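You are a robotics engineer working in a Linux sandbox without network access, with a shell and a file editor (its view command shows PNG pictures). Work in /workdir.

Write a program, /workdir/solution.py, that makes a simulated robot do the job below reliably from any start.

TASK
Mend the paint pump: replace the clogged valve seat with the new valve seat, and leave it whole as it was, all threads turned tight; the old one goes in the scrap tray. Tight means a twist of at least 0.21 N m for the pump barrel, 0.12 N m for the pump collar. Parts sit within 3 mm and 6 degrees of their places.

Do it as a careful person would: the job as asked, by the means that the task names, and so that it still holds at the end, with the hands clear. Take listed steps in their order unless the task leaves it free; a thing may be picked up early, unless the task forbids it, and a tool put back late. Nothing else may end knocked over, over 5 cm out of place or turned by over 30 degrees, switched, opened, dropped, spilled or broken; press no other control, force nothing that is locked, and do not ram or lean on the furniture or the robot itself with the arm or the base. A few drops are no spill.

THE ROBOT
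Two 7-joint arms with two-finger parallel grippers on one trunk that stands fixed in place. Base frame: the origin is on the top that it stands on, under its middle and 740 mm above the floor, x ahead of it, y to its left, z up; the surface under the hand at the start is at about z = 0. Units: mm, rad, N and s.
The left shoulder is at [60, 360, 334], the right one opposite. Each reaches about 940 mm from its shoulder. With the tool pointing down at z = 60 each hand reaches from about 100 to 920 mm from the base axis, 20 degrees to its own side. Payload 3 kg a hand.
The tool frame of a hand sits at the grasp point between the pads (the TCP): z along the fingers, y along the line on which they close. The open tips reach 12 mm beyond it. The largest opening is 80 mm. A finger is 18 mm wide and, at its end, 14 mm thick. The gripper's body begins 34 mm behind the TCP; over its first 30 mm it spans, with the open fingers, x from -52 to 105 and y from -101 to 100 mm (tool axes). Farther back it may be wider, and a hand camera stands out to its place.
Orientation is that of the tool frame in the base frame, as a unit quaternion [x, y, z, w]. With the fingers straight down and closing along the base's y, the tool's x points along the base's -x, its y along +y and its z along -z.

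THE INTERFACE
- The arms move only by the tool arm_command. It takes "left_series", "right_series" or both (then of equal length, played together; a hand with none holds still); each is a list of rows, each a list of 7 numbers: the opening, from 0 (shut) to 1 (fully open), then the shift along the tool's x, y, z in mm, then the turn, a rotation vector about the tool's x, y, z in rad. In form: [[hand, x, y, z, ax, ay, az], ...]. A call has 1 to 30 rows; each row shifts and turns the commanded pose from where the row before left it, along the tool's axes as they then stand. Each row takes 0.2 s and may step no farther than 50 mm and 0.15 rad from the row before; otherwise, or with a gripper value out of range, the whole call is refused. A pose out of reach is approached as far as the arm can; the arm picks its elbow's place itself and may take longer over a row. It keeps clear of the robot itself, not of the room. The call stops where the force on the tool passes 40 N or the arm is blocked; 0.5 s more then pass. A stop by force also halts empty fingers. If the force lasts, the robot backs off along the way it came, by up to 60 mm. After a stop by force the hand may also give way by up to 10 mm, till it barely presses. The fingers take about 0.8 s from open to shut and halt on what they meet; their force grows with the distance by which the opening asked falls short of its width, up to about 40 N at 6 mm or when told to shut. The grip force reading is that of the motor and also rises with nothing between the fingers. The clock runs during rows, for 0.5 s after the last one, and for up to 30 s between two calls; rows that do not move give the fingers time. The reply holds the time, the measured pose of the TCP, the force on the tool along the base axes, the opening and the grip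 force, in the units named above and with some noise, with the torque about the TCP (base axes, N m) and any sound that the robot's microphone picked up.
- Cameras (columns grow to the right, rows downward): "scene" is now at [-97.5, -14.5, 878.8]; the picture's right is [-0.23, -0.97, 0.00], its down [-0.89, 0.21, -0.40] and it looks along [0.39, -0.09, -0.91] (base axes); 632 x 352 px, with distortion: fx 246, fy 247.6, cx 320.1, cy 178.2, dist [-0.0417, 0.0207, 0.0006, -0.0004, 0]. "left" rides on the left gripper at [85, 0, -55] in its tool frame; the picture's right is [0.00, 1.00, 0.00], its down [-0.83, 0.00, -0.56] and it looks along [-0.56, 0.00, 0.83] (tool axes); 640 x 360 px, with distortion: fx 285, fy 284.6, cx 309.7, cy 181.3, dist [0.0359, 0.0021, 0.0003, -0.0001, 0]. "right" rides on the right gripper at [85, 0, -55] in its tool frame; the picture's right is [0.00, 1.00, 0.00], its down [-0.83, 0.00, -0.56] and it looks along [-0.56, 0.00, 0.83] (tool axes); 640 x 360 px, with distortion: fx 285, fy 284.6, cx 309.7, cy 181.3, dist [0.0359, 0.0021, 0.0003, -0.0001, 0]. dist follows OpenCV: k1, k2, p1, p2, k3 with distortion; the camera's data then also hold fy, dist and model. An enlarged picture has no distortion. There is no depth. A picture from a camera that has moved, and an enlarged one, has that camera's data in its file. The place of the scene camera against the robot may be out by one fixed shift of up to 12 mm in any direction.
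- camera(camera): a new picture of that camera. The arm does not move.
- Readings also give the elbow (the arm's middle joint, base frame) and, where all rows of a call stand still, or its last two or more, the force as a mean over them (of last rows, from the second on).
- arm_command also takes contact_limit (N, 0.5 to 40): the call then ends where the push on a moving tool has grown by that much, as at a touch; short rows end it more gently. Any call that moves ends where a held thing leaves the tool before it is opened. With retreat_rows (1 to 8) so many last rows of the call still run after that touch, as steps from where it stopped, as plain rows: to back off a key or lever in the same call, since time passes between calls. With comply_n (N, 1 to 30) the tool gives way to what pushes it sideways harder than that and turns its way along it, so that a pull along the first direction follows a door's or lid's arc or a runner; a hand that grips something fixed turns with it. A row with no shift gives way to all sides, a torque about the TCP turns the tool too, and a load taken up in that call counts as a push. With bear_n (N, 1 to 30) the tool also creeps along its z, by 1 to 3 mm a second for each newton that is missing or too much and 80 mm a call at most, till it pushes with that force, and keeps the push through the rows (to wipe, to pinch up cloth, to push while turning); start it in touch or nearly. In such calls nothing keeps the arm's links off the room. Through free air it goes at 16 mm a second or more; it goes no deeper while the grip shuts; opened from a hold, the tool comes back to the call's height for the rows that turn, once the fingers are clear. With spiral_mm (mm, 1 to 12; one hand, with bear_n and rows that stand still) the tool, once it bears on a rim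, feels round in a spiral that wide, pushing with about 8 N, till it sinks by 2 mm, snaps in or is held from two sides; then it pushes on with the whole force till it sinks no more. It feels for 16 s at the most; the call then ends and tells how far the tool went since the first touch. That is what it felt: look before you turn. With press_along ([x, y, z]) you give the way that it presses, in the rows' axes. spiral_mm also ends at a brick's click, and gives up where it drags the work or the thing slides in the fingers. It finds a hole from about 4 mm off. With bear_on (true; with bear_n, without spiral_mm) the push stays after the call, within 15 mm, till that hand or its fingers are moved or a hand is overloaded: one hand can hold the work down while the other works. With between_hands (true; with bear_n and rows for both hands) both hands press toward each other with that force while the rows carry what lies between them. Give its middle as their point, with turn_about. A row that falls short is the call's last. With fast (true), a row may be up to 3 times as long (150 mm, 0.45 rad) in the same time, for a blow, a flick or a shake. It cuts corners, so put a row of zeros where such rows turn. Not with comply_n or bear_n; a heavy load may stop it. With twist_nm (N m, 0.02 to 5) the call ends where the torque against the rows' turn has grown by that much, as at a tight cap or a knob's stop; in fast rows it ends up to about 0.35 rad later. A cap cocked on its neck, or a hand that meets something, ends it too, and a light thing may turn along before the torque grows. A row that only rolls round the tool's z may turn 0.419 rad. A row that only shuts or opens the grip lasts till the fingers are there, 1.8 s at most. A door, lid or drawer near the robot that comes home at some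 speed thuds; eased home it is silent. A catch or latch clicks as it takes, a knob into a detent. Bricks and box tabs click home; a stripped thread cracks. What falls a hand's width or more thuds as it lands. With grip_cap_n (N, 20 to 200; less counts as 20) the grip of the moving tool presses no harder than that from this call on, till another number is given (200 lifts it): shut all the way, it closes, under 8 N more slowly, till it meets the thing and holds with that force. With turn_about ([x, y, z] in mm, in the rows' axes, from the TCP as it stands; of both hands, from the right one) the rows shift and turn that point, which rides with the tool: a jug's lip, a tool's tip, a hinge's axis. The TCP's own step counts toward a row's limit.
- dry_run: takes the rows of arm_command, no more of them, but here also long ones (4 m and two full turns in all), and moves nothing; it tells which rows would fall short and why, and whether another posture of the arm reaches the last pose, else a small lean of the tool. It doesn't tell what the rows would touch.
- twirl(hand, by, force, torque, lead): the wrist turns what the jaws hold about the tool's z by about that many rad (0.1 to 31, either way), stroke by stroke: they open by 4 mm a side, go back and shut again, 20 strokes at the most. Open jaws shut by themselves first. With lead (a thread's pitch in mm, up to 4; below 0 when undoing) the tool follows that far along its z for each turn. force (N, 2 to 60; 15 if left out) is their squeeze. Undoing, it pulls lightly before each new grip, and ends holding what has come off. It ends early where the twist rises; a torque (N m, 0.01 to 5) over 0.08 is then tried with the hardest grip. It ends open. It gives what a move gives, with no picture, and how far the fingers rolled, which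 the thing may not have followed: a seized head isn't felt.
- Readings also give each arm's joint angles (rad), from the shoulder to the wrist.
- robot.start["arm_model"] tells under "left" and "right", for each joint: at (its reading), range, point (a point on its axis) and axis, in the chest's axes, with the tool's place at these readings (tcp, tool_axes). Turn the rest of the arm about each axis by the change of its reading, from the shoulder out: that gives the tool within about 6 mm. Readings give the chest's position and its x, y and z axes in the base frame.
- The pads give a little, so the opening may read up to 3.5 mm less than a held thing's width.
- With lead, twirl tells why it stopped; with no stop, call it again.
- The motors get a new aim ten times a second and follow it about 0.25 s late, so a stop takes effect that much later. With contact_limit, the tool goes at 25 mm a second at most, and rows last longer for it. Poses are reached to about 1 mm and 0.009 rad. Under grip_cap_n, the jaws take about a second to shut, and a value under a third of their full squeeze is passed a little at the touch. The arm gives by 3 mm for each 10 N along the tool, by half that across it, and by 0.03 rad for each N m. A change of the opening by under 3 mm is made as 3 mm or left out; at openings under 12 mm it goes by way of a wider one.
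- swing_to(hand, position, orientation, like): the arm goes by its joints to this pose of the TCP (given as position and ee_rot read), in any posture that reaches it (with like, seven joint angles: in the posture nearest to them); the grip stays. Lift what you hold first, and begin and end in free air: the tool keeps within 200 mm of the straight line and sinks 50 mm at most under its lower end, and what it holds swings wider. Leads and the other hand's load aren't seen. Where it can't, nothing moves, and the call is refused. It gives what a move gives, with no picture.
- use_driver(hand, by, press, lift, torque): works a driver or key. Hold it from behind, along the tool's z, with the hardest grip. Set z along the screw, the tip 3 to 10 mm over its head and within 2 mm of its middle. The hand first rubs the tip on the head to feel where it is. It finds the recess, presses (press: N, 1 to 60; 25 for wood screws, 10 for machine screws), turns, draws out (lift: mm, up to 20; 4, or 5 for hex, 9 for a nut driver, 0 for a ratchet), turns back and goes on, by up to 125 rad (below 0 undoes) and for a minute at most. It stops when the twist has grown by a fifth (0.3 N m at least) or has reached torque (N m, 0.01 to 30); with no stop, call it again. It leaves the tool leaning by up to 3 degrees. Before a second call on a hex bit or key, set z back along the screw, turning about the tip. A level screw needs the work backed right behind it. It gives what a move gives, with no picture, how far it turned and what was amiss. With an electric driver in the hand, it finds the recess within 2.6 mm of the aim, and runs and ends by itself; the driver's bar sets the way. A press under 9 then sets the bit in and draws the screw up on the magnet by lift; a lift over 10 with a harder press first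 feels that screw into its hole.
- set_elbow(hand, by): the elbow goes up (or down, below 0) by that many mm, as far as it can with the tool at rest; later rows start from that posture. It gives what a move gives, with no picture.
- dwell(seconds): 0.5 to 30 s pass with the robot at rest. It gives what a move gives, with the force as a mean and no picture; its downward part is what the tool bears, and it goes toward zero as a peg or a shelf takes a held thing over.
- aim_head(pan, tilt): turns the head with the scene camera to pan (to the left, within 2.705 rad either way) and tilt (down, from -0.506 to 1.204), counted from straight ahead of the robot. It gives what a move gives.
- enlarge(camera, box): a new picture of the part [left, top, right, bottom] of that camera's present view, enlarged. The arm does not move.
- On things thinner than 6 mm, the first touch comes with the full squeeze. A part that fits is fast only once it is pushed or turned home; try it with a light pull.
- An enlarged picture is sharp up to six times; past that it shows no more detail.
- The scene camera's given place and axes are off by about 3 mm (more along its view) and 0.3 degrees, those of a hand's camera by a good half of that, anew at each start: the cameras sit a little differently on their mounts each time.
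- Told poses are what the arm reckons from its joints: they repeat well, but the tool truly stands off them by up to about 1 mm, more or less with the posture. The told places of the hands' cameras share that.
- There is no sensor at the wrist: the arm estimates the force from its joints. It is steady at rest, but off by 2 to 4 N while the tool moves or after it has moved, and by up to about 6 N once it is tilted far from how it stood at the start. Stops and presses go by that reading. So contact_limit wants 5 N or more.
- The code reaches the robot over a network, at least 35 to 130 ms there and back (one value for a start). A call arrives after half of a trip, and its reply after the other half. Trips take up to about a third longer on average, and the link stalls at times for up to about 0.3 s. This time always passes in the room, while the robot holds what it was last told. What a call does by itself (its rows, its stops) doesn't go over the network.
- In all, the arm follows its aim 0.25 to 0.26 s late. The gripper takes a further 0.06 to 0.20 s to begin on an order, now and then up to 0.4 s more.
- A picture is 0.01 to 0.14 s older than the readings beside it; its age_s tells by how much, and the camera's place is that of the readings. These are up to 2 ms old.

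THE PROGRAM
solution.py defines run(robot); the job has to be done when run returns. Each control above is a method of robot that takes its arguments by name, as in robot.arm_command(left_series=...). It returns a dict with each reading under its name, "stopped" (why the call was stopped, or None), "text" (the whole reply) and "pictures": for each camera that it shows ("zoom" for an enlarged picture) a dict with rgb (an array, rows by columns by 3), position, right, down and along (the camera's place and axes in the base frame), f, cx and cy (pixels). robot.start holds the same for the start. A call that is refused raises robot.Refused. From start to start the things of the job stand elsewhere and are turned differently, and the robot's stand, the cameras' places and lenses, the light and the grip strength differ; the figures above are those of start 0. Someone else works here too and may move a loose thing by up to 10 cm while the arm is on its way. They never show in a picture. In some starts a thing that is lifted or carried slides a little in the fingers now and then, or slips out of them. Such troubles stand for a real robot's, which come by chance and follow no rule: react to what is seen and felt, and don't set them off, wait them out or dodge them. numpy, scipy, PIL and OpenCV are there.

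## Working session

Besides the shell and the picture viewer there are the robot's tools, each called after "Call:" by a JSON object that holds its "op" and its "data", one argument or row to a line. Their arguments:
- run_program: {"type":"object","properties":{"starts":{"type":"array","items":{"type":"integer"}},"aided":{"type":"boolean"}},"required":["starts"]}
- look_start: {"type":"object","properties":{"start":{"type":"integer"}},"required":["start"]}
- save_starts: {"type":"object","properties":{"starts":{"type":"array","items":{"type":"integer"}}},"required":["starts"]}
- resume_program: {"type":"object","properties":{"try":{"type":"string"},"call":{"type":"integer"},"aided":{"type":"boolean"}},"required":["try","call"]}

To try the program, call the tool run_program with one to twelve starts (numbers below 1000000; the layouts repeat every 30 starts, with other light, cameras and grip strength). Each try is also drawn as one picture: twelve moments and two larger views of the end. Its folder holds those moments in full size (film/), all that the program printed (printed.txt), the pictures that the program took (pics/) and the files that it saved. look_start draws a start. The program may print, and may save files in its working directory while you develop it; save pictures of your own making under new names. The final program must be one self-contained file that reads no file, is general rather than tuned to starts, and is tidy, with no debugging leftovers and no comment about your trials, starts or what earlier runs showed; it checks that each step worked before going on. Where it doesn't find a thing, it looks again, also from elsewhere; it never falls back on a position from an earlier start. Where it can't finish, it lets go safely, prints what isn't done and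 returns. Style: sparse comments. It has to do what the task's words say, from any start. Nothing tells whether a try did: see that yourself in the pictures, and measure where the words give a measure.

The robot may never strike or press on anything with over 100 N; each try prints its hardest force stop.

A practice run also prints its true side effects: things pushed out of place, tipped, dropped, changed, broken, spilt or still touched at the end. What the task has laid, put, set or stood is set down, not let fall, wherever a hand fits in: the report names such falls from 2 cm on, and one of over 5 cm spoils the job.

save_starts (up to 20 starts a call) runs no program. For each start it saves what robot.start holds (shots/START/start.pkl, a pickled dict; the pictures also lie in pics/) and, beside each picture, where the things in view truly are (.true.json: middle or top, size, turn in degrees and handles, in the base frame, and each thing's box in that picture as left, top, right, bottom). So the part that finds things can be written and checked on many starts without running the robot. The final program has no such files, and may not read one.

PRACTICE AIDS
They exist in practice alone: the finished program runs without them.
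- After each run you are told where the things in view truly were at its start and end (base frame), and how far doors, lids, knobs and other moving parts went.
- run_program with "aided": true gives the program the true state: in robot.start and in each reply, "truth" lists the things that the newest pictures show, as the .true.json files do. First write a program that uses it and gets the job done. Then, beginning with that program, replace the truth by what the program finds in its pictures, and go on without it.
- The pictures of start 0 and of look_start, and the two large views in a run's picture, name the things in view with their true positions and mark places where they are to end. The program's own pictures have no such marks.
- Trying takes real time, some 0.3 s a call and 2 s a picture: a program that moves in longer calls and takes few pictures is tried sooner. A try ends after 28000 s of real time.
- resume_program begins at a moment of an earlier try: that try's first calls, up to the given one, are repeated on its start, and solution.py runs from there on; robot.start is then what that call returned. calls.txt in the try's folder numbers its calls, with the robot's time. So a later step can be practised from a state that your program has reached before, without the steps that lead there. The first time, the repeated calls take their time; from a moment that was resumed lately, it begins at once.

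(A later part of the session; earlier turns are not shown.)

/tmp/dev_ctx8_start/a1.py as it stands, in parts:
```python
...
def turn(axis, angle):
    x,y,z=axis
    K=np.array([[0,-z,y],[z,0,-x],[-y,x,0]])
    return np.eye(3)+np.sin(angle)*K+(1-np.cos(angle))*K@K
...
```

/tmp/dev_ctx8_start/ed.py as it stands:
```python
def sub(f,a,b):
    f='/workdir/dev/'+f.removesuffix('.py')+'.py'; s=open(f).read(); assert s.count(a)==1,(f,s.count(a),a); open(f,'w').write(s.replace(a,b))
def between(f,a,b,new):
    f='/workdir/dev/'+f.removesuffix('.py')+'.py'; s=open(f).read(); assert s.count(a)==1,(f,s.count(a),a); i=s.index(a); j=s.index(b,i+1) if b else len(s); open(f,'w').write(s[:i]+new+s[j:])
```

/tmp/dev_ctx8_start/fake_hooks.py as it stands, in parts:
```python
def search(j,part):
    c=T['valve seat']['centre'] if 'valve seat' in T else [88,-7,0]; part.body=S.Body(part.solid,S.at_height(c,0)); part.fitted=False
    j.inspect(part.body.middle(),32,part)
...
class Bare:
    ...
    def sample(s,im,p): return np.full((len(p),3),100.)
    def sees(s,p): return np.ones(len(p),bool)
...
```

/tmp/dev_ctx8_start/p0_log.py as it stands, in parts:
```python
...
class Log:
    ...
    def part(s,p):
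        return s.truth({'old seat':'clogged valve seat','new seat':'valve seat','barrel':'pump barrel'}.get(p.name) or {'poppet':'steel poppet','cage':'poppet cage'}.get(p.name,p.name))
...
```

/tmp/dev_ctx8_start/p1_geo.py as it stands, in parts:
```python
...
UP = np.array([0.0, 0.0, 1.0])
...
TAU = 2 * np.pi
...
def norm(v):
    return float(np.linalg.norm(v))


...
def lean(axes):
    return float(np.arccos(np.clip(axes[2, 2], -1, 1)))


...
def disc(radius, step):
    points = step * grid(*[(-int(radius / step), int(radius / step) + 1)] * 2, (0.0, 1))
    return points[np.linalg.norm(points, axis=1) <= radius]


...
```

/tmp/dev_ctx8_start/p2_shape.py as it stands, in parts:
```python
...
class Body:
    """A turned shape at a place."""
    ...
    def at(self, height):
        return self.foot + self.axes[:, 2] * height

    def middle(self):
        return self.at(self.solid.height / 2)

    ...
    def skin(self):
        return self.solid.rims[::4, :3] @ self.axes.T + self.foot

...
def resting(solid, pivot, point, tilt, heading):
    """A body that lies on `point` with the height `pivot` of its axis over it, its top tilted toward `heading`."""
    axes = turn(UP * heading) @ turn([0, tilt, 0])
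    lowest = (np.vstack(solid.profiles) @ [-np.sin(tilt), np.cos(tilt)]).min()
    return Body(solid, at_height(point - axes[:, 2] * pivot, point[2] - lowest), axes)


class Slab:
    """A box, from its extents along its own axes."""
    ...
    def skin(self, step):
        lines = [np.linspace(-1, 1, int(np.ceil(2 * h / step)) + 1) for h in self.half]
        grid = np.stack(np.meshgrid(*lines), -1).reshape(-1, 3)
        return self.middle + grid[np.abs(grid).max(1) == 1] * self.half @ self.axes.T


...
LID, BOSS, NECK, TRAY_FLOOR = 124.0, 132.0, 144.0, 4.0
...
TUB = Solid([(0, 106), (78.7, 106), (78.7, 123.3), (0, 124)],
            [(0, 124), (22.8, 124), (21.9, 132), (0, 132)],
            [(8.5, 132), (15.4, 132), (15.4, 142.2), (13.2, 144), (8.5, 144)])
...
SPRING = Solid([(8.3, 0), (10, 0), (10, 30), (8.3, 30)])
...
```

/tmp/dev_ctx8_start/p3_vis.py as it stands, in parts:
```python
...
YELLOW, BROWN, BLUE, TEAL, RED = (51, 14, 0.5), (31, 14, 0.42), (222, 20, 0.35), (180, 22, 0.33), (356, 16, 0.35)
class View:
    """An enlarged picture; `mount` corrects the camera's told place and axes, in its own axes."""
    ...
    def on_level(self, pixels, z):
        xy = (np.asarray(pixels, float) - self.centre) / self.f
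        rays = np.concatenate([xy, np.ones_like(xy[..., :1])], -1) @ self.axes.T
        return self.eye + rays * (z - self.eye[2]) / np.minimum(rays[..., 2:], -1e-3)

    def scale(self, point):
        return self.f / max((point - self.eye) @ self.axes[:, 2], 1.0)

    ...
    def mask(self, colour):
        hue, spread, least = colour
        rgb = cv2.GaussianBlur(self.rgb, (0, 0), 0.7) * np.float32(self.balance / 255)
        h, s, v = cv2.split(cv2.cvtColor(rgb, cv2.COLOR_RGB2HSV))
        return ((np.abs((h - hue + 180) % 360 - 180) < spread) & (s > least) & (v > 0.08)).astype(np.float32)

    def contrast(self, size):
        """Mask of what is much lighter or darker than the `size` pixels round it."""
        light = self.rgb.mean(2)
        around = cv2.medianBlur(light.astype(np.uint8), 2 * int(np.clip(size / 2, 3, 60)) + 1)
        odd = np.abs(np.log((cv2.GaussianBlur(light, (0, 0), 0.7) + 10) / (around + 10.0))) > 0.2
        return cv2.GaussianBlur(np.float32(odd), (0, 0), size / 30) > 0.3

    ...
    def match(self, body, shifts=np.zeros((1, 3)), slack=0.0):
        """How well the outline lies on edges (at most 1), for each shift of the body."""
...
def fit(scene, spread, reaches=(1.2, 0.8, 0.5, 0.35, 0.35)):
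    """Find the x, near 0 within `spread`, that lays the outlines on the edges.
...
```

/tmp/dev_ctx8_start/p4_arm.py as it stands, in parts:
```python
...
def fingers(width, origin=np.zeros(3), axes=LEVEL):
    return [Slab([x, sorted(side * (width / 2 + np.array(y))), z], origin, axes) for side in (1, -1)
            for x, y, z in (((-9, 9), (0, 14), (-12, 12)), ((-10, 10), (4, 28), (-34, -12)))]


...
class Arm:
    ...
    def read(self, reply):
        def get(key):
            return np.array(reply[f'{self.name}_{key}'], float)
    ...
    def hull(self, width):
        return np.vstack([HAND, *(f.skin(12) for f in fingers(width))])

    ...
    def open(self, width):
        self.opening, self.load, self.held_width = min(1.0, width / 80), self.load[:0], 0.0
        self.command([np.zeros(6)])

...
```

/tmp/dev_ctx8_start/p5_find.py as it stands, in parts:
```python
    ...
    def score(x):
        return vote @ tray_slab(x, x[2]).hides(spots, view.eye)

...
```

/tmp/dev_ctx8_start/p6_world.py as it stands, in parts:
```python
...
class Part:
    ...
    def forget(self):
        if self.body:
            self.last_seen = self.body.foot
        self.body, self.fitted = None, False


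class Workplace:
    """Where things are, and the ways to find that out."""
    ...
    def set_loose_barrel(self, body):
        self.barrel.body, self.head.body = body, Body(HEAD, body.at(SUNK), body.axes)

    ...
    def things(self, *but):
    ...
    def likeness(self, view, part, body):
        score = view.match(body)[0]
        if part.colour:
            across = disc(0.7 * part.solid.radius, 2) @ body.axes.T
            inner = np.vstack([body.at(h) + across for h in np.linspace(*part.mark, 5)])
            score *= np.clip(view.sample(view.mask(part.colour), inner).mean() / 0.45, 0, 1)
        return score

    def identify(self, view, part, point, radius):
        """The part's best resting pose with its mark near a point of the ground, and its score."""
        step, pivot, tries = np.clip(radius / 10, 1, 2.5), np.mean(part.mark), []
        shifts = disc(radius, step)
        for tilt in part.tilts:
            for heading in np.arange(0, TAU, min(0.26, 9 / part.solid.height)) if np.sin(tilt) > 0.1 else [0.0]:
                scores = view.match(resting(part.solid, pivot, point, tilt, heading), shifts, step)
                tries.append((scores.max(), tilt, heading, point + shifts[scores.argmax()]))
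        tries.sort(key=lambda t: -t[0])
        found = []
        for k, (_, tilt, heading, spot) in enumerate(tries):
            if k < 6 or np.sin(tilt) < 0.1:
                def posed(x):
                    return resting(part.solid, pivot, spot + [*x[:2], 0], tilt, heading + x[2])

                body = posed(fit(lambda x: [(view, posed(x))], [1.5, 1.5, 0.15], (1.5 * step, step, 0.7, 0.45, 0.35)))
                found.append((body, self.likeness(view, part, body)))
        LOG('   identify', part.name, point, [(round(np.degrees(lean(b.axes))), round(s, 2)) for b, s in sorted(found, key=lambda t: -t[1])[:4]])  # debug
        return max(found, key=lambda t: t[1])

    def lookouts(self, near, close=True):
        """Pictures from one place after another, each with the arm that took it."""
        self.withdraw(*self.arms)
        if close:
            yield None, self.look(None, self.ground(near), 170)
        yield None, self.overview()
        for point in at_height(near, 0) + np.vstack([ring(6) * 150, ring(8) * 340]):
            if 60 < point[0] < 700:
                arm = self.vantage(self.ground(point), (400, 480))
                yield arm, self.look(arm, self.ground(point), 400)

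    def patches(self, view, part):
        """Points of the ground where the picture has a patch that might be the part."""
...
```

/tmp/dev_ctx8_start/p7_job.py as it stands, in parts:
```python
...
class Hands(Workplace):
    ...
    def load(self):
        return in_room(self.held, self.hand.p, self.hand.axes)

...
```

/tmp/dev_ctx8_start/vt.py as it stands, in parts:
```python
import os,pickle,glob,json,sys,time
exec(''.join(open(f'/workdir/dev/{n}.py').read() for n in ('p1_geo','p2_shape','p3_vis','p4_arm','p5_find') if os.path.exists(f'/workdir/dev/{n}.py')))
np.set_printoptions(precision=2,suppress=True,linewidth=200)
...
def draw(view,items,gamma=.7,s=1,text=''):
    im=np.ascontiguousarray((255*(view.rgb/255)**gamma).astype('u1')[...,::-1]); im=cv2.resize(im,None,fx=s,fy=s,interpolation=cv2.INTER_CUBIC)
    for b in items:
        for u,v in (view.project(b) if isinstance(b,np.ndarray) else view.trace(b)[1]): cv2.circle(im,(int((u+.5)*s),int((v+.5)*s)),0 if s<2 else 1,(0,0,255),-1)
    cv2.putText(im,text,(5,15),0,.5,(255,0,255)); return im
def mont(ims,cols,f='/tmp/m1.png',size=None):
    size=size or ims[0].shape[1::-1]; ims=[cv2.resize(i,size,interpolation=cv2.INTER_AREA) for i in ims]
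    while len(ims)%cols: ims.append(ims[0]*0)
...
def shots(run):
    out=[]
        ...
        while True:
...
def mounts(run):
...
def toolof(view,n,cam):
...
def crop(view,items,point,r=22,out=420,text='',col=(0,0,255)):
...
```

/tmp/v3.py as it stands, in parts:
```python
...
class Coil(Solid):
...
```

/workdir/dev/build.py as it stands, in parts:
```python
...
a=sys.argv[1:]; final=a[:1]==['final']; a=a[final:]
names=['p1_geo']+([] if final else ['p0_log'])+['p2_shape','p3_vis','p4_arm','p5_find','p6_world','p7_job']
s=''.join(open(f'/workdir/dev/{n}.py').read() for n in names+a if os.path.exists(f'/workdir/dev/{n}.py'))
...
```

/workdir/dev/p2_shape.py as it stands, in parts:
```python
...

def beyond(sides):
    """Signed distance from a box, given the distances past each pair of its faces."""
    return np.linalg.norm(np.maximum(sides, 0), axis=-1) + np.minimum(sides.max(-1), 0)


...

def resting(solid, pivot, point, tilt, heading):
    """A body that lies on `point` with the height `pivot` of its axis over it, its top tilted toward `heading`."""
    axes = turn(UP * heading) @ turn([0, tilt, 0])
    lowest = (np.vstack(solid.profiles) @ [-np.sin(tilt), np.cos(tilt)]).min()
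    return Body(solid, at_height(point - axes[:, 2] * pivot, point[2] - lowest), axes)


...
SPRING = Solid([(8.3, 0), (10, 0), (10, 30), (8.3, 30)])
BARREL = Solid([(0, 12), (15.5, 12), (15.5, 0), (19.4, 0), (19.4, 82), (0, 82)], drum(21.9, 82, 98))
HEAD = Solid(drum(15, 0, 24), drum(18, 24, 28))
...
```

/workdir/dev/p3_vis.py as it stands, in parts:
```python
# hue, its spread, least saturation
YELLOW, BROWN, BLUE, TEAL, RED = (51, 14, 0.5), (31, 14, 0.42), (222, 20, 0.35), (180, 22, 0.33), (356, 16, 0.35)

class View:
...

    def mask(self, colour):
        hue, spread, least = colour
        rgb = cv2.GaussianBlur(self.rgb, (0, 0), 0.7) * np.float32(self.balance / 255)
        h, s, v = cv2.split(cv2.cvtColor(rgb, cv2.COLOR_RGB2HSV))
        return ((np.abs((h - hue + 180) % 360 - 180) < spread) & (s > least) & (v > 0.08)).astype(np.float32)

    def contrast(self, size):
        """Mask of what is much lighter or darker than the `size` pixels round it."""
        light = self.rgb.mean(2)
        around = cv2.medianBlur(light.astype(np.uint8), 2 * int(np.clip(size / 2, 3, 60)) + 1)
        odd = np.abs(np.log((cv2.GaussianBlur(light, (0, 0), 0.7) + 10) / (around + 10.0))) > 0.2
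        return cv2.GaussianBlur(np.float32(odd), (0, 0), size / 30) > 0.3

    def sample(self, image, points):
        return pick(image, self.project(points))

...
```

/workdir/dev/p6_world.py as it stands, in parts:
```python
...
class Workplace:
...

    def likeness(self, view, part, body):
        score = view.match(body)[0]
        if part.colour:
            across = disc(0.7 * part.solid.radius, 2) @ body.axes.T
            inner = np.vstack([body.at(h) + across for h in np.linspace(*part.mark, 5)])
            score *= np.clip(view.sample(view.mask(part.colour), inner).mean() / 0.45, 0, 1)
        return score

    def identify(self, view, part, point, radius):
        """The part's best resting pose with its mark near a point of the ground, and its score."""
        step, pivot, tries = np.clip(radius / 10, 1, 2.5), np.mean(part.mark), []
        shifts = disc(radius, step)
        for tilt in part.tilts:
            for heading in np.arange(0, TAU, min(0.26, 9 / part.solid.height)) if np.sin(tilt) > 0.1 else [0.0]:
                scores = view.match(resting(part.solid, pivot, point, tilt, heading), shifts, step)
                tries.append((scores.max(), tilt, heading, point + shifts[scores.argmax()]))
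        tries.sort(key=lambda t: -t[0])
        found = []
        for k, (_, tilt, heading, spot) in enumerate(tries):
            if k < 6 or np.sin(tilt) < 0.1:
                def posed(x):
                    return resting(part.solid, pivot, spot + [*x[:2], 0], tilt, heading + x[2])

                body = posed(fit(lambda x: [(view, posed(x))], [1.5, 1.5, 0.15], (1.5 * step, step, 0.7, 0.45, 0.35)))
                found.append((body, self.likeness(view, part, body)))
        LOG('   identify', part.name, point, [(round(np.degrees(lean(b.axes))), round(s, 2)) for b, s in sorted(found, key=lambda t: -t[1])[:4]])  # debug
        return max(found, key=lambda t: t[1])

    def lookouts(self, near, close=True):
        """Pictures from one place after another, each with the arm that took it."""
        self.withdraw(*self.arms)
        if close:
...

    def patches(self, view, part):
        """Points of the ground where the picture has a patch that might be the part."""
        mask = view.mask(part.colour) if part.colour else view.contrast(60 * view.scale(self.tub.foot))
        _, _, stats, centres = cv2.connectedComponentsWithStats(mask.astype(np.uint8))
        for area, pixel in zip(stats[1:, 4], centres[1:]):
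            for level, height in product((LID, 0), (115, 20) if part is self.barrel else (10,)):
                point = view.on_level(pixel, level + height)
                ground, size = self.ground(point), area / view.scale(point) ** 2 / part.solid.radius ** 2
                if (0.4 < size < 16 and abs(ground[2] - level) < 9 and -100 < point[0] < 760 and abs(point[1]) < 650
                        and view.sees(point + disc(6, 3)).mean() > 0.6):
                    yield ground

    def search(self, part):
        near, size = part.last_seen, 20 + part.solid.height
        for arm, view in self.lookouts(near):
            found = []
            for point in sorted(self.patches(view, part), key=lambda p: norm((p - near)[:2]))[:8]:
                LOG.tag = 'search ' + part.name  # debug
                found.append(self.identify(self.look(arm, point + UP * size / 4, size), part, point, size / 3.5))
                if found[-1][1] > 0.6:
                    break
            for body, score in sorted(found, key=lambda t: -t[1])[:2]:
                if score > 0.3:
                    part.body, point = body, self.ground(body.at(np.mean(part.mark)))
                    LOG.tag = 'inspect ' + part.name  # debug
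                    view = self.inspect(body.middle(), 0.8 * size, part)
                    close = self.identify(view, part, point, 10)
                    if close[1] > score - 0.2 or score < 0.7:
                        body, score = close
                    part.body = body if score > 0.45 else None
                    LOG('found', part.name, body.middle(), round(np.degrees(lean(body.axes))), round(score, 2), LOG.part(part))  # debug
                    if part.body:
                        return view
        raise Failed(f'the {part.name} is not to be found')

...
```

View /tmp/m1.png

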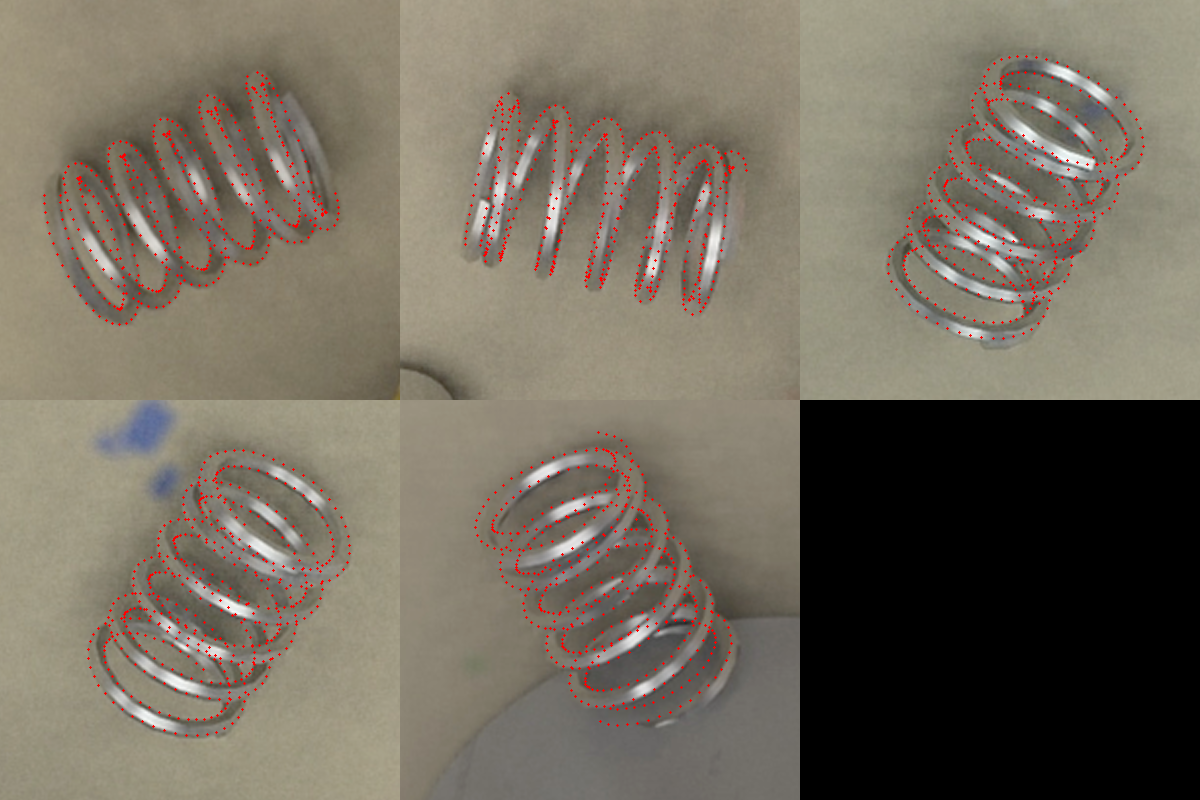

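```bash
cd /workdir && cat dev/ed.py && cat > /tmp/e1.py <<'E'
exec(open('/workdir/dev/ed.py').read())
sub('p2_shape','''def beyond(sides):''','''class Coil(Solid):
    """A spring seen from the side, where its wire shows rather than its hull."""

    def __init__(self, *profiles):
        super().__init__(*profiles)
        a = np.linspace(-3, 3, 150) * TAU
        self.wire = np.c_[9.15 * np.cos(a), 9.15 * np.sin(a), np.clip(15 + a, 0.9, 29.1)]

    def outline(self, eye):
        along = np.gradient(self.wire, axis=0)
        out = np.cross(along, eye - self.wire)
        out *= 0.9 / np.linalg.norm(out, axis=1)[:, None]
        return np.vstack([self.wire + out, self.wire - out]), np.vstack([along, along])


def beyond(sides):''')
sub('p2_shape','''def resting(solid, pivot, point, tilt, heading):''','''def resting(solid, pivot, point, tilt, heading, roll):''')
sub('p2_shape','''    axes = turn(UP * heading) @ turn([0, tilt, 0])
    lowest''','''    axes = turn(UP * heading) @ turn([0, tilt, 0]) @ turn(UP * roll)
    lowest''')
sub('p2_shape','''BARREL = Solid''','''COIL = Coil(*SPRING.profiles)
BARREL = Solid''')
between('p3_vis','    def contrast(self, size):','    def sample(self','''    def clutter(self, size):
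        """How much edges of many directions crowd within `size` pixels, leaving out those of coloured things."""
        paint = np.max([self.mask(colour) for colour in (YELLOW, BLUE, TEAL, RED)], 0)
        field = self.field(size / 20) * (1 - cv2.dilate(paint, np.ones((7, 7))))[..., None]
        strength, common = (cv2.GaussianBlur(f, (0, 0), size / 3) for f in (np.linalg.norm(field, axis=2), field))
        return strength - np.linalg.norm(common, axis=2)

''')
between('p6_world','    def identify(self','    def lookouts(self','''    def identify(self, view, part, point, radius):
        """The part's best resting pose with its mark near a point of the ground, and its score."""
        step, pivot, tries, found = np.clip(radius / 10, 1, 2.5), np.mean(part.mark), [], []
        shifts = disc(radius, step)
        for tilt in part.tilts:
            solid, rolls = (COIL, (0.5, 1.6, 2.6)) if part is self.spring and tilt else (part.solid, (0,))
            headings = np.arange(0, TAU, min(0.26, 9 / solid.height)) if np.sin(tilt) > 0.1 else (0,)
            for angles in product(headings, rolls):
                scores = view.match(resting(solid, pivot, point, tilt, *angles), shifts, 0.7 * step)
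                tries.append((scores.max(), solid, point + shifts[scores.argmax()], tilt, angles))
        for k, (_, solid, spot, tilt, angles) in enumerate(sorted(tries, key=lambda t: -t[0])):
            if k < 6 or np.sin(tilt) < 0.1:
                def posed(x):
                    return resting(solid, pivot, spot + [*x[:2], 0], tilt, *(angles + x[2:]))

                body = posed(fit(lambda x: [(view, posed(x))], [1.5, 1.5, 0.15, 0.4], (step, step, 0.7, 0.45, 0.35)))
                in_sight = min(view.sees(body.skin(), solid).mean() / 0.8, 1)
                found.append((body, in_sight * self.likeness(view, part, body)))
        LOG('   identify', part.name, point, [(round(np.degrees(lean(b.axes))), round(s, 2)) for b, s in sorted(found, key=lambda t: -t[1])[:4]])  # debug
        return max(found, key=lambda t: t[1])

''')
E
python3 /tmp/e1.py
cat > dev/ds.py <<'E'
# offline harness for run 037
import types
exec(open('/workdir/dev/vt.py').read()); exec(open('/workdir/dev/p6_world.py').read())
class LOG:
    tag=''
    def __new__(c,*a): pass
NAMES={'spring':'spring','poppet':'steel poppet','cage':'poppet cage','old':'clogged valve seat','new':'valve seat'}
def world(run):
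    st=pickle.load(open(f'/workdir/runs/{run}/state.pkl','rb')); g=globals(); A,C=g['Arm'],g['Camera']
    g['Arm']=lambda r,n:types.SimpleNamespace(base=np.array([60,360 if n=='left' else -360,0.])); g['Camera']=lambda r,n:None
    w=Workplace(None); g['Arm'],g['Camera']=A,C
    for p in w.parts: p.forget()
    w.tub=Body(TUB,st['tub']); w.tray=st['tray']; w.leaflet=[Slab(*s) for s in st['leaflet']]; w.set_loose_barrel(Body(BARREL,st['barrel'])); w.nozzle=st['nozzle']
    M=mounts(run); out=[]
    for k,s in enumerate(shots(run)):
        if s['tag'] in('tile','lidtile','ring') or s['tag'].startswith('close'):
            v=View(s['pic'],M[s['cam']],st['balance'][s['cam']]); v.blockers=w.things()
            if s['cam']!='scene': p,Ax=toolof(v,0,s['cam']); v.blockers+=fingers(43,p,Ax)
            out.append((k,s,v))
    return w,st['T'],out
RUNS=[os.path.basename(r) for r in sorted(glob.glob('/workdir/runs/037_*'))]
E
cat > /tmp/v5.py <<'E'
exec(open('/workdir/dev/ds.py').read())
ims=[]
for run in (RUNS[3],RUNS[7]):
    w,T,S=world(run)
    for k,s,v in [x for x in S if x[1]['tag']=='tile'][3:9:1][1::3]+[x for x in S if x[1]['tag']=='ring'][:1]:
        c=v.clutter(20*v.scale(v.on_level(v.size/2,0)))
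        ims+=[draw(v,[]),cv2.cvtColor(np.uint8(np.clip(c*600,0,255)),cv2.COLOR_GRAY2BGR)]
mont(ims,4,size=(480,270))
E
rm -f /tmp/m1.png; python3 /tmp/v5.py
```

```text
def sub(f,a,b):
    f='/workdir/dev/'+f.removesuffix('.py')+'.py'; s=open(f).read(); assert s.count(a)==1,(f,s.count(a),a); open(f,'w').write(s.replace(a,b))
def between(f,a,b,new):
    f='/workdir/dev/'+f.removesuffix('.py')+'.py'; s=open(f).read(); assert s.count(a)==1,(f,s.count(a),a); i=s.index(a); j=s.index(b,i+1) if b else len(s); open(f,'w').write(s[:i]+new+s[j:])
```

View /tmp/m1.png

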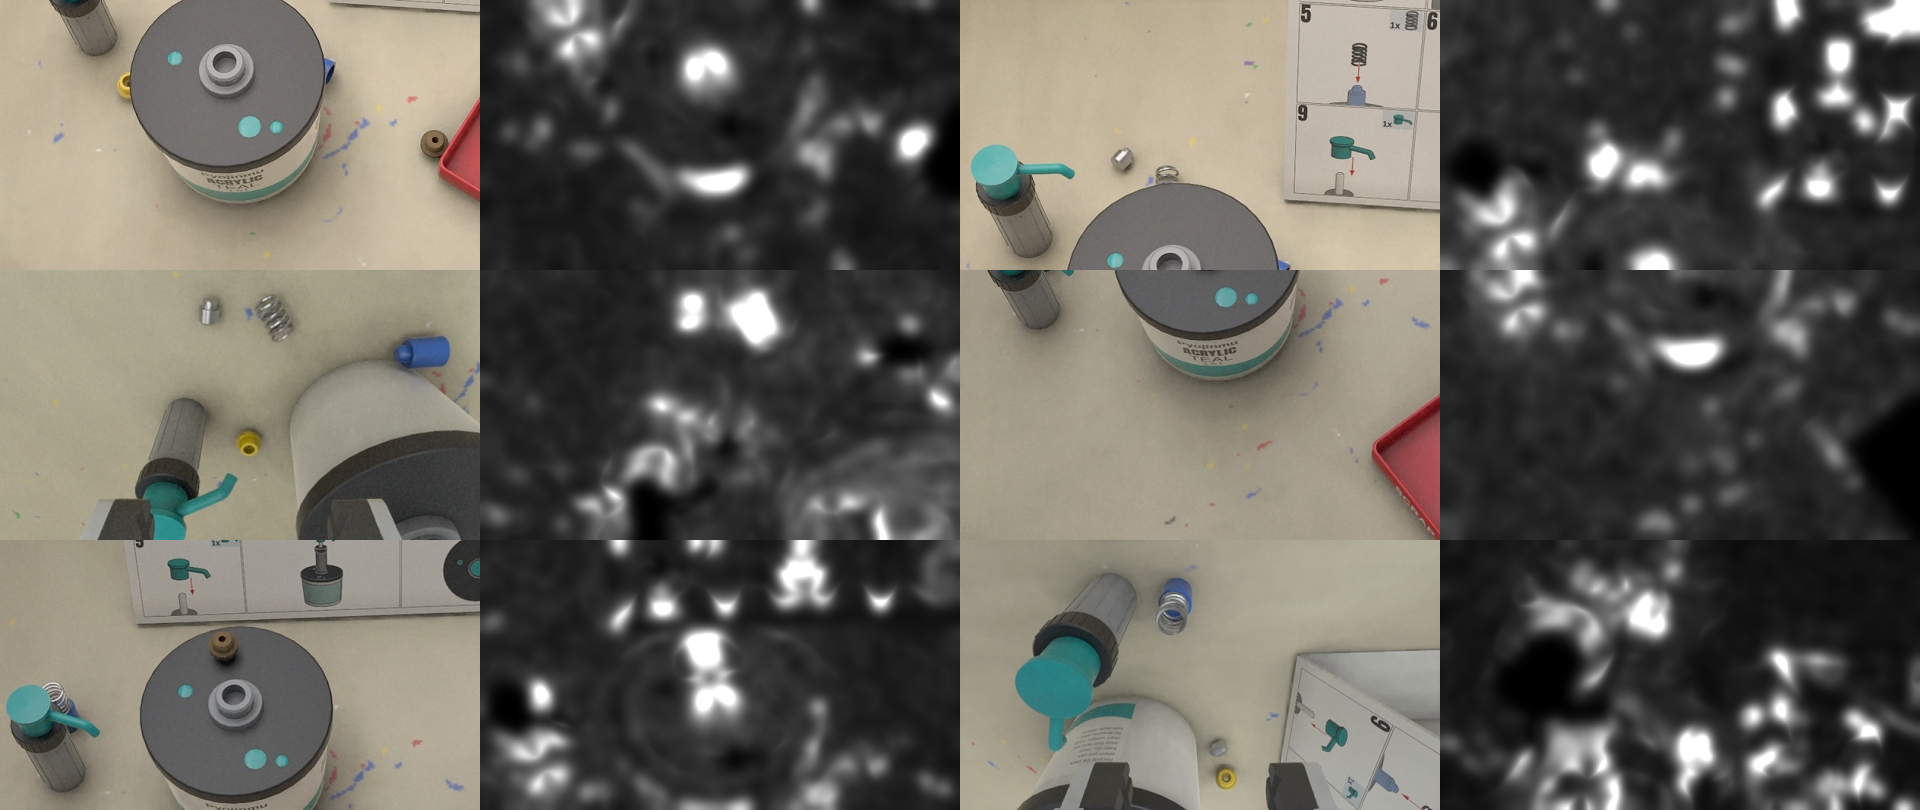

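```bash
cd /workdir && cat > /tmp/e2.py <<'E'
exec(open('/workdir/dev/ed.py').read())
sub('p3_vis','''    def clutter(self, size):''','''    def blots(self, colour, size):
        """How much more of a colour there is within `size` pixels than round them."""
        mask = self.mask(colour)
        return cv2.GaussianBlur(mask, (0, 0), size / 3) - 1.5 * cv2.GaussianBlur(mask, (0, 0), size)

    def clutter(self, size):''')
between('p6_world','    def patches(self','    def search(self','''    def patches(self, view, part):
        """Points of the ground where the picture has a patch that might be the part, the likeliest first."""
        size = 2 * part.solid.radius * view.scale(view.on_level(view.size / 2, 0))
        hint = view.blots(part.colour, size) if part.colour else view.clutter(size)
        peaks = np.argwhere((hint > 0.15) & (hint >= cv2.dilate(hint, np.ones((int(size) + 1,) * 2))))
        for row, column in sorted(peaks, key=lambda p: -hint[tuple(p)]):
            for level, height in product((LID, 0), (115, 20) if part is self.barrel else (10,)):
                point = view.on_level((column, row), level + height)
                ground = self.ground(point)
                if (abs(ground[2] - level) < 9 and -100 < point[0] < 760 and abs(point[1]) < 650
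                        and view.sees(point + disc(6, 3)).mean() > 0.6):
                    self.hint = hint[row, column]  # debug
                    yield ground

''')
E
python3 /tmp/e2.py
cat > /tmp/v6.py <<'E'
exec(open('/workdir/dev/ds.py').read())
from multiprocessing import Pool
def job(run):
    w,T,S=world(run); out=[]
    for nm in sys.argv[1:]:
        part=getattr(w,nm); t=T.get(NAMES[nm])
        if not t: continue
        c=np.array(t['centre'],float)
        if c[2]>150 or (nm=='spring' and t['tilt']<20): c=None
        for p,n in NAMES.items():
            getattr(w,p).body=None
        for k,s,v in S:
            if s['tag'].startswith('close') and s['tag']!='close '+NAMES[nm]: continue
            vis=c is not None and v.sees(c+disc(8,3)).mean()>.9; hit=False
            for i,pt in enumerate(islice(w.patches(v,part),6)):
                h=w.hint; t0=time.time(); b,sc=w.identify(v,part,pt,(20+part.solid.height)/3.5)
                near=[p for p,n in NAMES.items() if n in T and norm(np.array(T[n]['centre'])-b.middle())<(7 if p==nm else 30)]
                good=nm in near and c is not None; hit|=good
                out.append((nm,run[9:],k,s['tag'][:5],i,round(float(h),2),round(float(sc),2),good,near,round(np.degrees(lean(b.axes))),t['tilt'],b.middle().round(),round(v.scale(pt),1),round(time.time()-t0,1)))
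            if vis and not hit: out.append((nm,run[9:],k,s['tag'][:5],-1,0,0,True,'MISSED',round(v.scale(c),1)))
    return out
R=sum(Pool(2).map(job,RUNS,1),[]); pickle.dump(R,open('/tmp/v6.pkl','wb'))
for nm in sys.argv[1:]:
    G=sorted([r for r in R if r[0]==nm and r[7]],key=lambda r:r[6]); B=sorted([r for r in R if r[0]==nm and not r[7]],key=lambda r:-r[6])
    print(nm,len(G),'true',np.array([r[6] for r in G]),'false',len(B))
    for r in G[:9]+[g for g in G[9:] if abs(g[9]-g[10])>15]: print('   T',*r[1:7],*r[8:])
    for r in B[:9]: print('   F',*r[1:7],*r[8:])
E
OMP_NUM_THREADS=1 timeout 570 python3 /tmp/v6.py poppet
```

```text
poppet 75 true [0.   0.   0.   0.   0.   0.   0.   0.   0.   0.   0.   0.   0.24 0.26 0.26 0.26 0.32 0.33 0.34 0.34 0.35 0.36 0.37 0.38 0.39 0.39 0.4  0.4  0.4  0.41 0.41 0.42 0.42 0.43 0.43 0.43 0.45 0.45 0.45
 0.46 0.46 0.46 0.46 0.46 0.47 0.47 0.47 0.47 0.47 0.47 0.47 0.49 0.49 0.49 0.49 0.5  0.5  0.5  0.51 0.51 0.52 0.52 0.53 0.59 0.59 0.59 0.6  0.66 0.66 0.68 0.68 0.7  0.7  0.7  0.7 ] false 942Traceback (most recent call last):
  File "/tmp/v6.py", line 26, in <module>
    for r in G[:9]+[g for g in G[9:] if abs(g[9]-g[10])>15]: print('   T',*r[1:7],*r[8:])
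                                                 ~^^^^
IndexError: tuple index out of range
```

```bash
cd /workdir && sed -i 's/for g in G\[9:\] if abs/for g in G[9:] if g[4]>=0 and abs/' /tmp/v6.py && python3 - <<'E'
import pickle,numpy as np
R=pickle.load(open('/tmp/v6.pkl','rb'))
G=sorted([r for r in R if r[7]],key=lambda r:r[6]); B=sorted([r for r in R if not r[7]],key=lambda r:-r[6])
for r in G[:22]+[g for g in G[22:] if abs(g[9]-g[10])>15]: print('   T',*r[1:7],*r[8:])
for r in B[:30]: print('   F',*r[1:7],*r[8:])
print([ (r[3],r[6]) for r in G if r[3]=='close'])
E
```

```text
   T 73 43 tile -1 0 0 MISSED 1.7
   T 73 48 lidti -1 0 0 MISSED 1.4
   T 75 42 tile -1 0 0 MISSED 1.3
   T 75 43 tile -1 0 0 MISSED 1.3
   T 75 45 tile -1 0 0 MISSED 1.3
   T 75 46 tile -1 0 0 MISSED 1.3
   T 75 48 lidti -1 0 0 MISSED 1.2
   T 76 52 ring -1 0 0 MISSED 1.6
   T 77 40 tile -1 0 0 MISSED 1.4
   T 79 43 tile -1 0 0 MISSED 1.4
   T 79 48 lidti -1 0 0 MISSED 1.2
   T 91 51 ring -1 0 0 MISSED 1.6
   T 79 53 close 1 0.47 0.24 ['poppet'] 90 90 [436. -46.   8.] 4.1 0.4
   T 79 53 close 0 0.5 0.26 ['poppet'] 0 90 [437. -43.   9.] 4.1 0.4
   T 94 74 close 0 0.49 0.26 ['poppet'] 90 90 [175.  89.   8.] 4.1 0.4
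   T 94 74 close 1 0.41 0.26 ['poppet'] 90 90 [175.  89.   8.] 4.0 0.4
   T 90 49 ring 2 0.58 0.32 ['poppet'] 90 90 [439. 103.   8.] 1.2 0.4
   T 79 50 ring 0 0.57 0.33 ['poppet'] 0 90 [438. -41.   9.] 1.0 0.6
   T 78 43 tile 1 0.45 0.34 ['poppet'] 90 90 [432. 231.   8.] 1.5 0.4
   T 78 48 lidti 0 0.44 0.34 ['poppet'] 90 90 [431. 231.   8.] 1.2 0.4
   T 90 51 ring 2 0.41 0.35 ['poppet'] 0 90 [446.  97.   9.] 1.6 0.5
   T 90 50 ring 1 0.46 0.36 ['poppet'] 90 90 [443.  99.   8.] 1.4 0.4
   T 79 51 ring 0 0.6 0.37 ['poppet'] 0 90 [438. -42.   9.] 1.2 0.4
   T 90 51 ring 0 0.56 0.39 ['poppet'] 0 90 [448. 100.   9.] 1.7 0.4
   T 90 50 ring 0 0.69 0.41 ['poppet'] 0 90 [445. 106.   9.] 1.4 0.4
   T 75 51 ring 1 0.73 0.42 ['poppet'] 0 90 [490. -86.   9.] 1.6 0.5
   T 78 51 ring 4 0.69 0.47 ['poppet'] 0 90 [430. 226.   9.] 1.3 0.4
   T 78 51 ring 5 0.66 0.47 ['poppet'] 0 90 [430. 226.   9.] 1.3 0.4
   T 92 52 ring 1 0.64 0.47 ['poppet'] 0 180 [352. 151.   9.] 1.3 0.4
   T 90 49 ring 0 0.67 0.5 ['poppet'] 0 90 [445. 106.   9.] 1.2 0.4
   T 92 53 ring 2 0.64 0.51 ['poppet'] 0 180 [352. 149.   9.] 1.3 0.4
   T 92 53 ring 4 0.59 0.51 ['poppet'] 0 180 [352. 149.   9.] 1.3 0.4
   T 92 51 ring 3 0.64 0.6 ['poppet'] 0 180 [351. 152.   9.] 1.5 0.4
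   F 75 51 ring 2 0.5 0.71 ['old'] 0 90 [459.  31.   9.] 1.4 0.5
   F 75 43 tile 5 0.54 0.7 ['old'] 0 90 [460.  28.   9.] 1.4 0.3
   F 74 57 lidti 0 0.88 0.68 [] 0 0 [332. 148. 133.] 1.4 0.3
   F 78 40 tile 0 0.48 0.68 ['old'] 180 90 [249.  26.   9.] 1.4 0.3
   F 79 43 tile 1 0.44 0.66 ['old'] 0 90 [319.  29.   9.] 1.5 0.4
   F 79 43 tile 5 0.39 0.66 ['old'] 0 90 [319.  29.   9.] 1.5 0.4
   F 79 48 lidti 5 0.46 0.66 ['old'] 0 90 [320.  29.   9.] 1.3 0.3
   F 92 42 tile 1 0.32 0.66 ['old'] 0 180 [203.  60. 133.] 1.7 0.4
   F 94 61 tile 1 0.67 0.66 ['cage', 'old'] 0 90 [260. 137. 133.] 1.6 0.4
   F 94 69 lidti 3 0.54 0.66 ['cage', 'old'] 0 90 [269. 115. 133.] 1.5 0.4
   F 73 44 tile 0 0.61 0.65 ['old'] 180 0 [463. 500.   9.] 1.4 0.4
   F 73 48 lidti 0 0.87 0.65 [] 180 0 [366. 116. 133.] 1.4 0.4
   F 79 40 tile 0 0.41 0.65 ['old'] 0 90 [319.  30.   9.] 1.4 0.3
   F 92 50 lidti 3 0.31 0.65 ['old'] 0 180 [203.  60. 133.] 1.5 0.4
   F 73 44 tile 1 0.49 0.64 ['old'] 180 0 [463. 500.   9.] 1.4 0.3
   F 74 52 tile 0 0.8 0.64 [] 180 0 [333. 150. 133.] 1.7 0.5
   F 75 50 ring 0 0.63 0.63 ['old'] 0 90 [458.  30.   9.] 1.5 0.4
   F 76 41 tile 0 0.64 0.63 ['old'] 0 90 [237. -75.   9.] 1.4 0.4
   F 76 50 lidti 1 0.77 0.63 ['old'] 0 90 [237. -75.   9.] 1.3 0.4
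   F 79 40 tile 4 0.35 0.63 ['old'] 0 90 [316.  28.   9.] 1.4 0.3
   F 90 48 lidti 1 0.72 0.62 ['old'] 0 90 [407. 110. 133.] 1.4 0.3
   F 92 45 tile 2 0.26 0.62 ['cage'] 0 180 [415. 174.   9.] 1.5 0.4
   F 73 43 tile 0 0.84 0.61 [] 180 0 [365. 116. 133.] 1.7 0.4
   F 74 49 tile 0 0.81 0.61 ['cage', 'old'] 0 0 [305. 101. 133.] 1.6 0.4
   F 75 49 ring 0 0.53 0.61 ['old'] 0 90 [457.  28.   9.] 1.8 0.4
   F 75 50 ring 3 0.54 0.61 ['old'] 0 90 [459.  31.   9.] 1.4 0.4
   F 76 42 tile 0 0.73 0.61 ['old'] 0 90 [237. -75.   9.] 1.5 0.4
   F 74 57 lidti 1 0.72 0.6 ['cage', 'old'] 0 0 [305. 101. 133.] 1.4 0.3
   F 75 43 tile 1 0.67 0.6 [] 0 90 [379.  22. 133.] 1.6 0.4
   F 75 49 ring 1 0.52 0.6 ['old'] 0 90 [457.  28.   9.] 1.7 0.4
[('close', 0.24), ('close', 0.26), ('close', 0.26), ('close', 0.26), ('close', 0.43), ('close', 0.43), ('close', 0.47), ('close', 0.47), ('close', 0.49), ('close', 0.49), ('close', 0.52), ('close', 0.52), ('close', 0.59), ('close', 0.59), ('close', 0.59), ('close', 0.66), ('close', 0.7), ('close', 0.7)]
```

```bash
cd /workdir && rm -f /tmp/m1.png && cat > /tmp/v7.py <<'E'
exec(open('/workdir/dev/ds.py').read())
ims=[]
for run in RUNS:
    w,T,S=world(run); t=T.get('steel poppet')
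    if not t: continue
    c=np.array(t['centre'],float)
    for k,s,v in S:
        if s['tag']=='close steel poppet':
            b,sc=w.identify(v,w.poppet,w.ground(c),6)
            ims+=[crop(v,[],c,16,300,f"{run[9:]} t{t['tilt']}"),crop(v,[b],c,16,300,f'{sc:.2f} {np.degrees(lean(b.axes)):.0f}')]
mont(ims,6)
E
python3 /tmp/v7.py
```

```text
(no output)
```

View /tmp/m1.png

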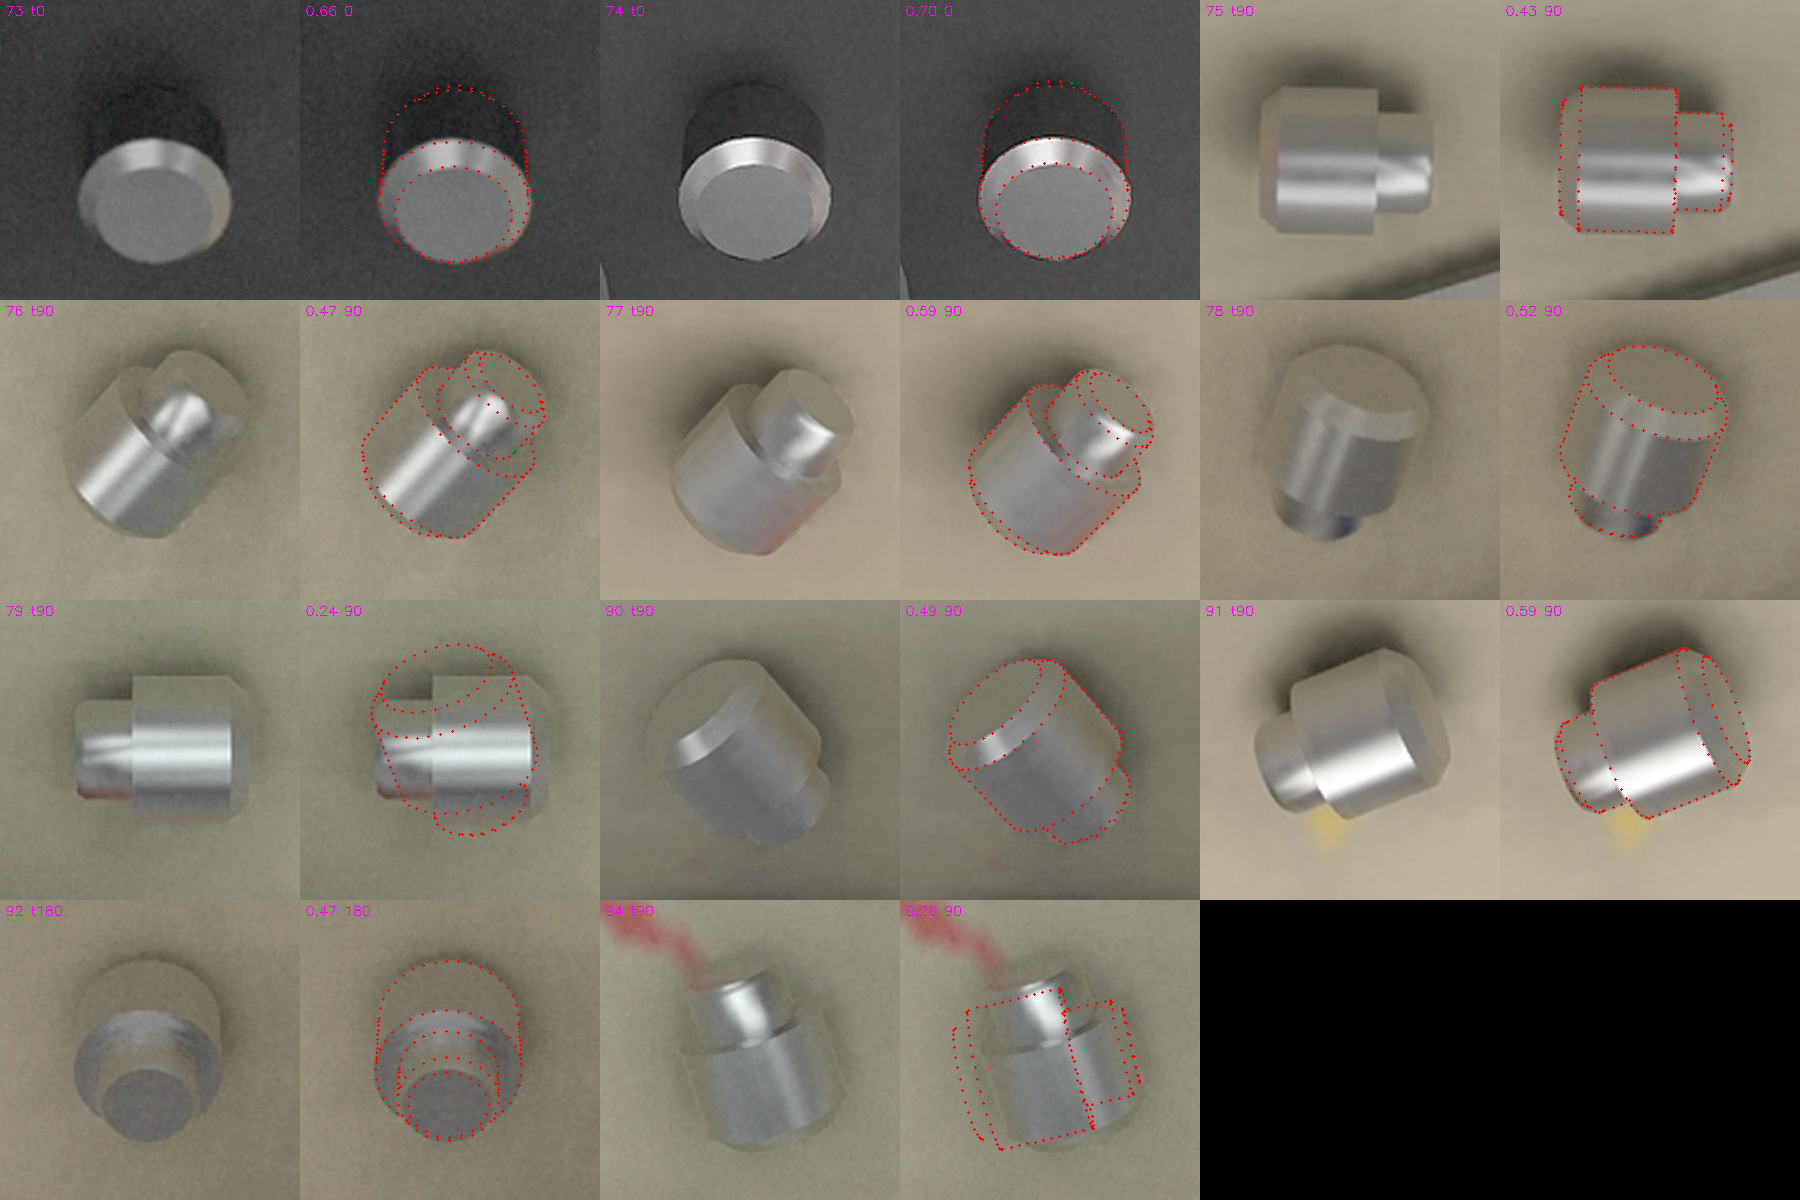

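```bash
cd /workdir && rm -f /tmp/m1.png && cat > /tmp/e3.py <<'E'
exec(open('/workdir/dev/ed.py').read())
between('p6_world','    def likeness(self','    def lookouts(self','''    def likeness(self, view, part, body):
        score = view.match(body)[0]
        if part.colour:
            across = disc(0.7 * part.solid.radius, 2) @ body.axes.T
            inner = np.vstack([body.at(h) + across for h in np.linspace(*part.mark, 5)])
            score *= np.clip(view.sample(view.mask(part.colour), inner).mean() / 0.45, 0, 1)
        return score

    def identify(self, view, part, point, radius):
        """The part's best resting pose with its mark near a point of the ground, and its score."""
        step, pivot, tries, found = np.clip(radius / 10, 1, 2.5), np.mean(part.mark), [], []
        shifts, paint = disc(radius, step), view.mask(*PAINTS)
        for tilt in part.tilts:
            solid, rolls = (COIL, (0.5, 1.6, 2.6)) if part is self.spring and tilt else (part.solid, (0,))
            headings = np.arange(0, TAU, min(0.26, 9 / solid.height)) if np.sin(tilt) > 0.1 else (0,)
            for angles in product(headings, rolls):
                scores = view.match(resting(solid, pivot, point, tilt, *angles), shifts, 0.4 * step)
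                tries.append((scores.max() + (np.sin(tilt) < 0.1), solid, shifts[scores.argmax()], tilt, angles))
        for _, solid, shift, tilt, angles in sorted(tries, key=lambda t: -t[0])[:16]:
            def posed(x):
                return resting(solid, pivot, point + shift + [*x[:2], 0], tilt, *(angles + x[2:]))

            body = posed(fit(lambda x: [(view, posed(x))], [1.5, 1.5, 0.15, 0.4], (step, step, 0.7, 0.45, 0.35)))
            score = self.likeness(view, part, body) * min(view.sees(body.skin(), solid).mean() / 0.8, 1)
            if not part.colour:
                score *= 1 - view.sample(paint, (body.skin() + body.middle()) / 2).mean()
            found.append((body, score))
        LOG('   identify', part.name, point, [(round(np.degrees(lean(b.axes))), round(s, 2)) for b, s in sorted(found, key=lambda t: -t[1])[:4]])  # debug
        return max(found, key=lambda t: t[1])

''')
between('p3_vis','    def mask(self','    def blots','''    def mask(self, *colours):
        rgb = cv2.GaussianBlur(self.rgb, (0, 0), 0.7) * np.float32(self.balance / 255)
        h, s, v = cv2.split(cv2.cvtColor(rgb, cv2.COLOR_RGB2HSV))
        return np.any([(np.abs((h - hue + 180) % 360 - 180) < spread) & (s > least) & (v > 0.08)
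                       for hue, spread, least in colours], 0).astype(np.float32)

''')
sub('p3_vis','''        paint = np.max([self.mask(colour) for colour in (YELLOW, BLUE, TEAL, RED)], 0)
        field = self.field(size / 20) * (1 - cv2.dilate(paint, np.ones((7, 7))))[..., None]''','''        field = self.field(size / 20) * (1 - cv2.dilate(self.mask(*PAINTS), np.ones((7, 7))))[..., None]''')
sub('p3_vis','''YELLOW, BROWN, BLUE, TEAL, RED = (51, 14, 0.5), (31, 14, 0.42), (222, 20, 0.35), (180, 22, 0.33), (356, 16, 0.35)''','''PAINTS = (51, 14, 0.5), (31, 14, 0.42), (222, 20, 0.35), (180, 22, 0.33), (356, 16, 0.35)
YELLOW, BROWN, BLUE, TEAL, RED = PAINTS''')
E
python3 /tmp/e3.py; cat > /tmp/v8.py <<'E'
exec(open('/workdir/dev/ds.py').read())
ims=[]
for n,kk in ((74,57),(73,48),(73,43),(75,43),(77,40),(79,43),(76,52),(91,51)):
    w,T,S=world(f'037_start{n}'); c=np.array(T['steel poppet']['centre'],float)
    for k,s,v in S:
        if k==kk:
            P=list(w.patches(v,w.poppet)); p=min(P,key=lambda p:norm(p-c)); b,sc=w.identify(v,w.poppet,p,11)
            print(n,kk,c,p,b.middle(),sc,[norm(p-q)<1 for q in P].index(True))
            ims+=[crop(v,[c[None],p[None]+UP*10],c,30,240,f"{n}"),crop(v,[b],c,30,240,f'{sc:.2f} {np.degrees(lean(b.axes)):.0f}')]
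mont(ims,8)
E
python3 /tmp/v8.py
```

```text
74 57 [348. 152. 133.] [351.14 150.62 124.  ] [345.4  153.82 133.  ] 0.6571646874389463 3
73 48 [379. 121. 133.] [365.07 115.34 124.  ] [365.58 115.53 133.  ] 0.6553072317346178 0
73 43 [379. 121. 133.] [367.8  116.28 124.  ] [365.18 115.8  133.  ] 0.6082345948668065 0
75 43 [495. -84.   8.] [494.93 -79.4    0.  ] [487.17 -85.21   9.  ] 0.5000142883069753 1
77 40 [245. -85.   8.] [239.65 -82.05   0.  ] [232.03 -89.38   9.  ] 0.4444473630286093 2
79 43 [435. -46.   8.] [425.75 -47.98   0.  ] [424.2  -48.27   9.  ] 0.44095639727154134 0
76 52 [420. 167.   8.] [427.67 158.6    0.  ] [429.12 157.01   9.  ] 0.4034299428337699 0
91 51 [478.  50.   8.] [482.65  42.37   0.  ] [483.29  40.22   9.  ] 0.5197904186683987 0
```

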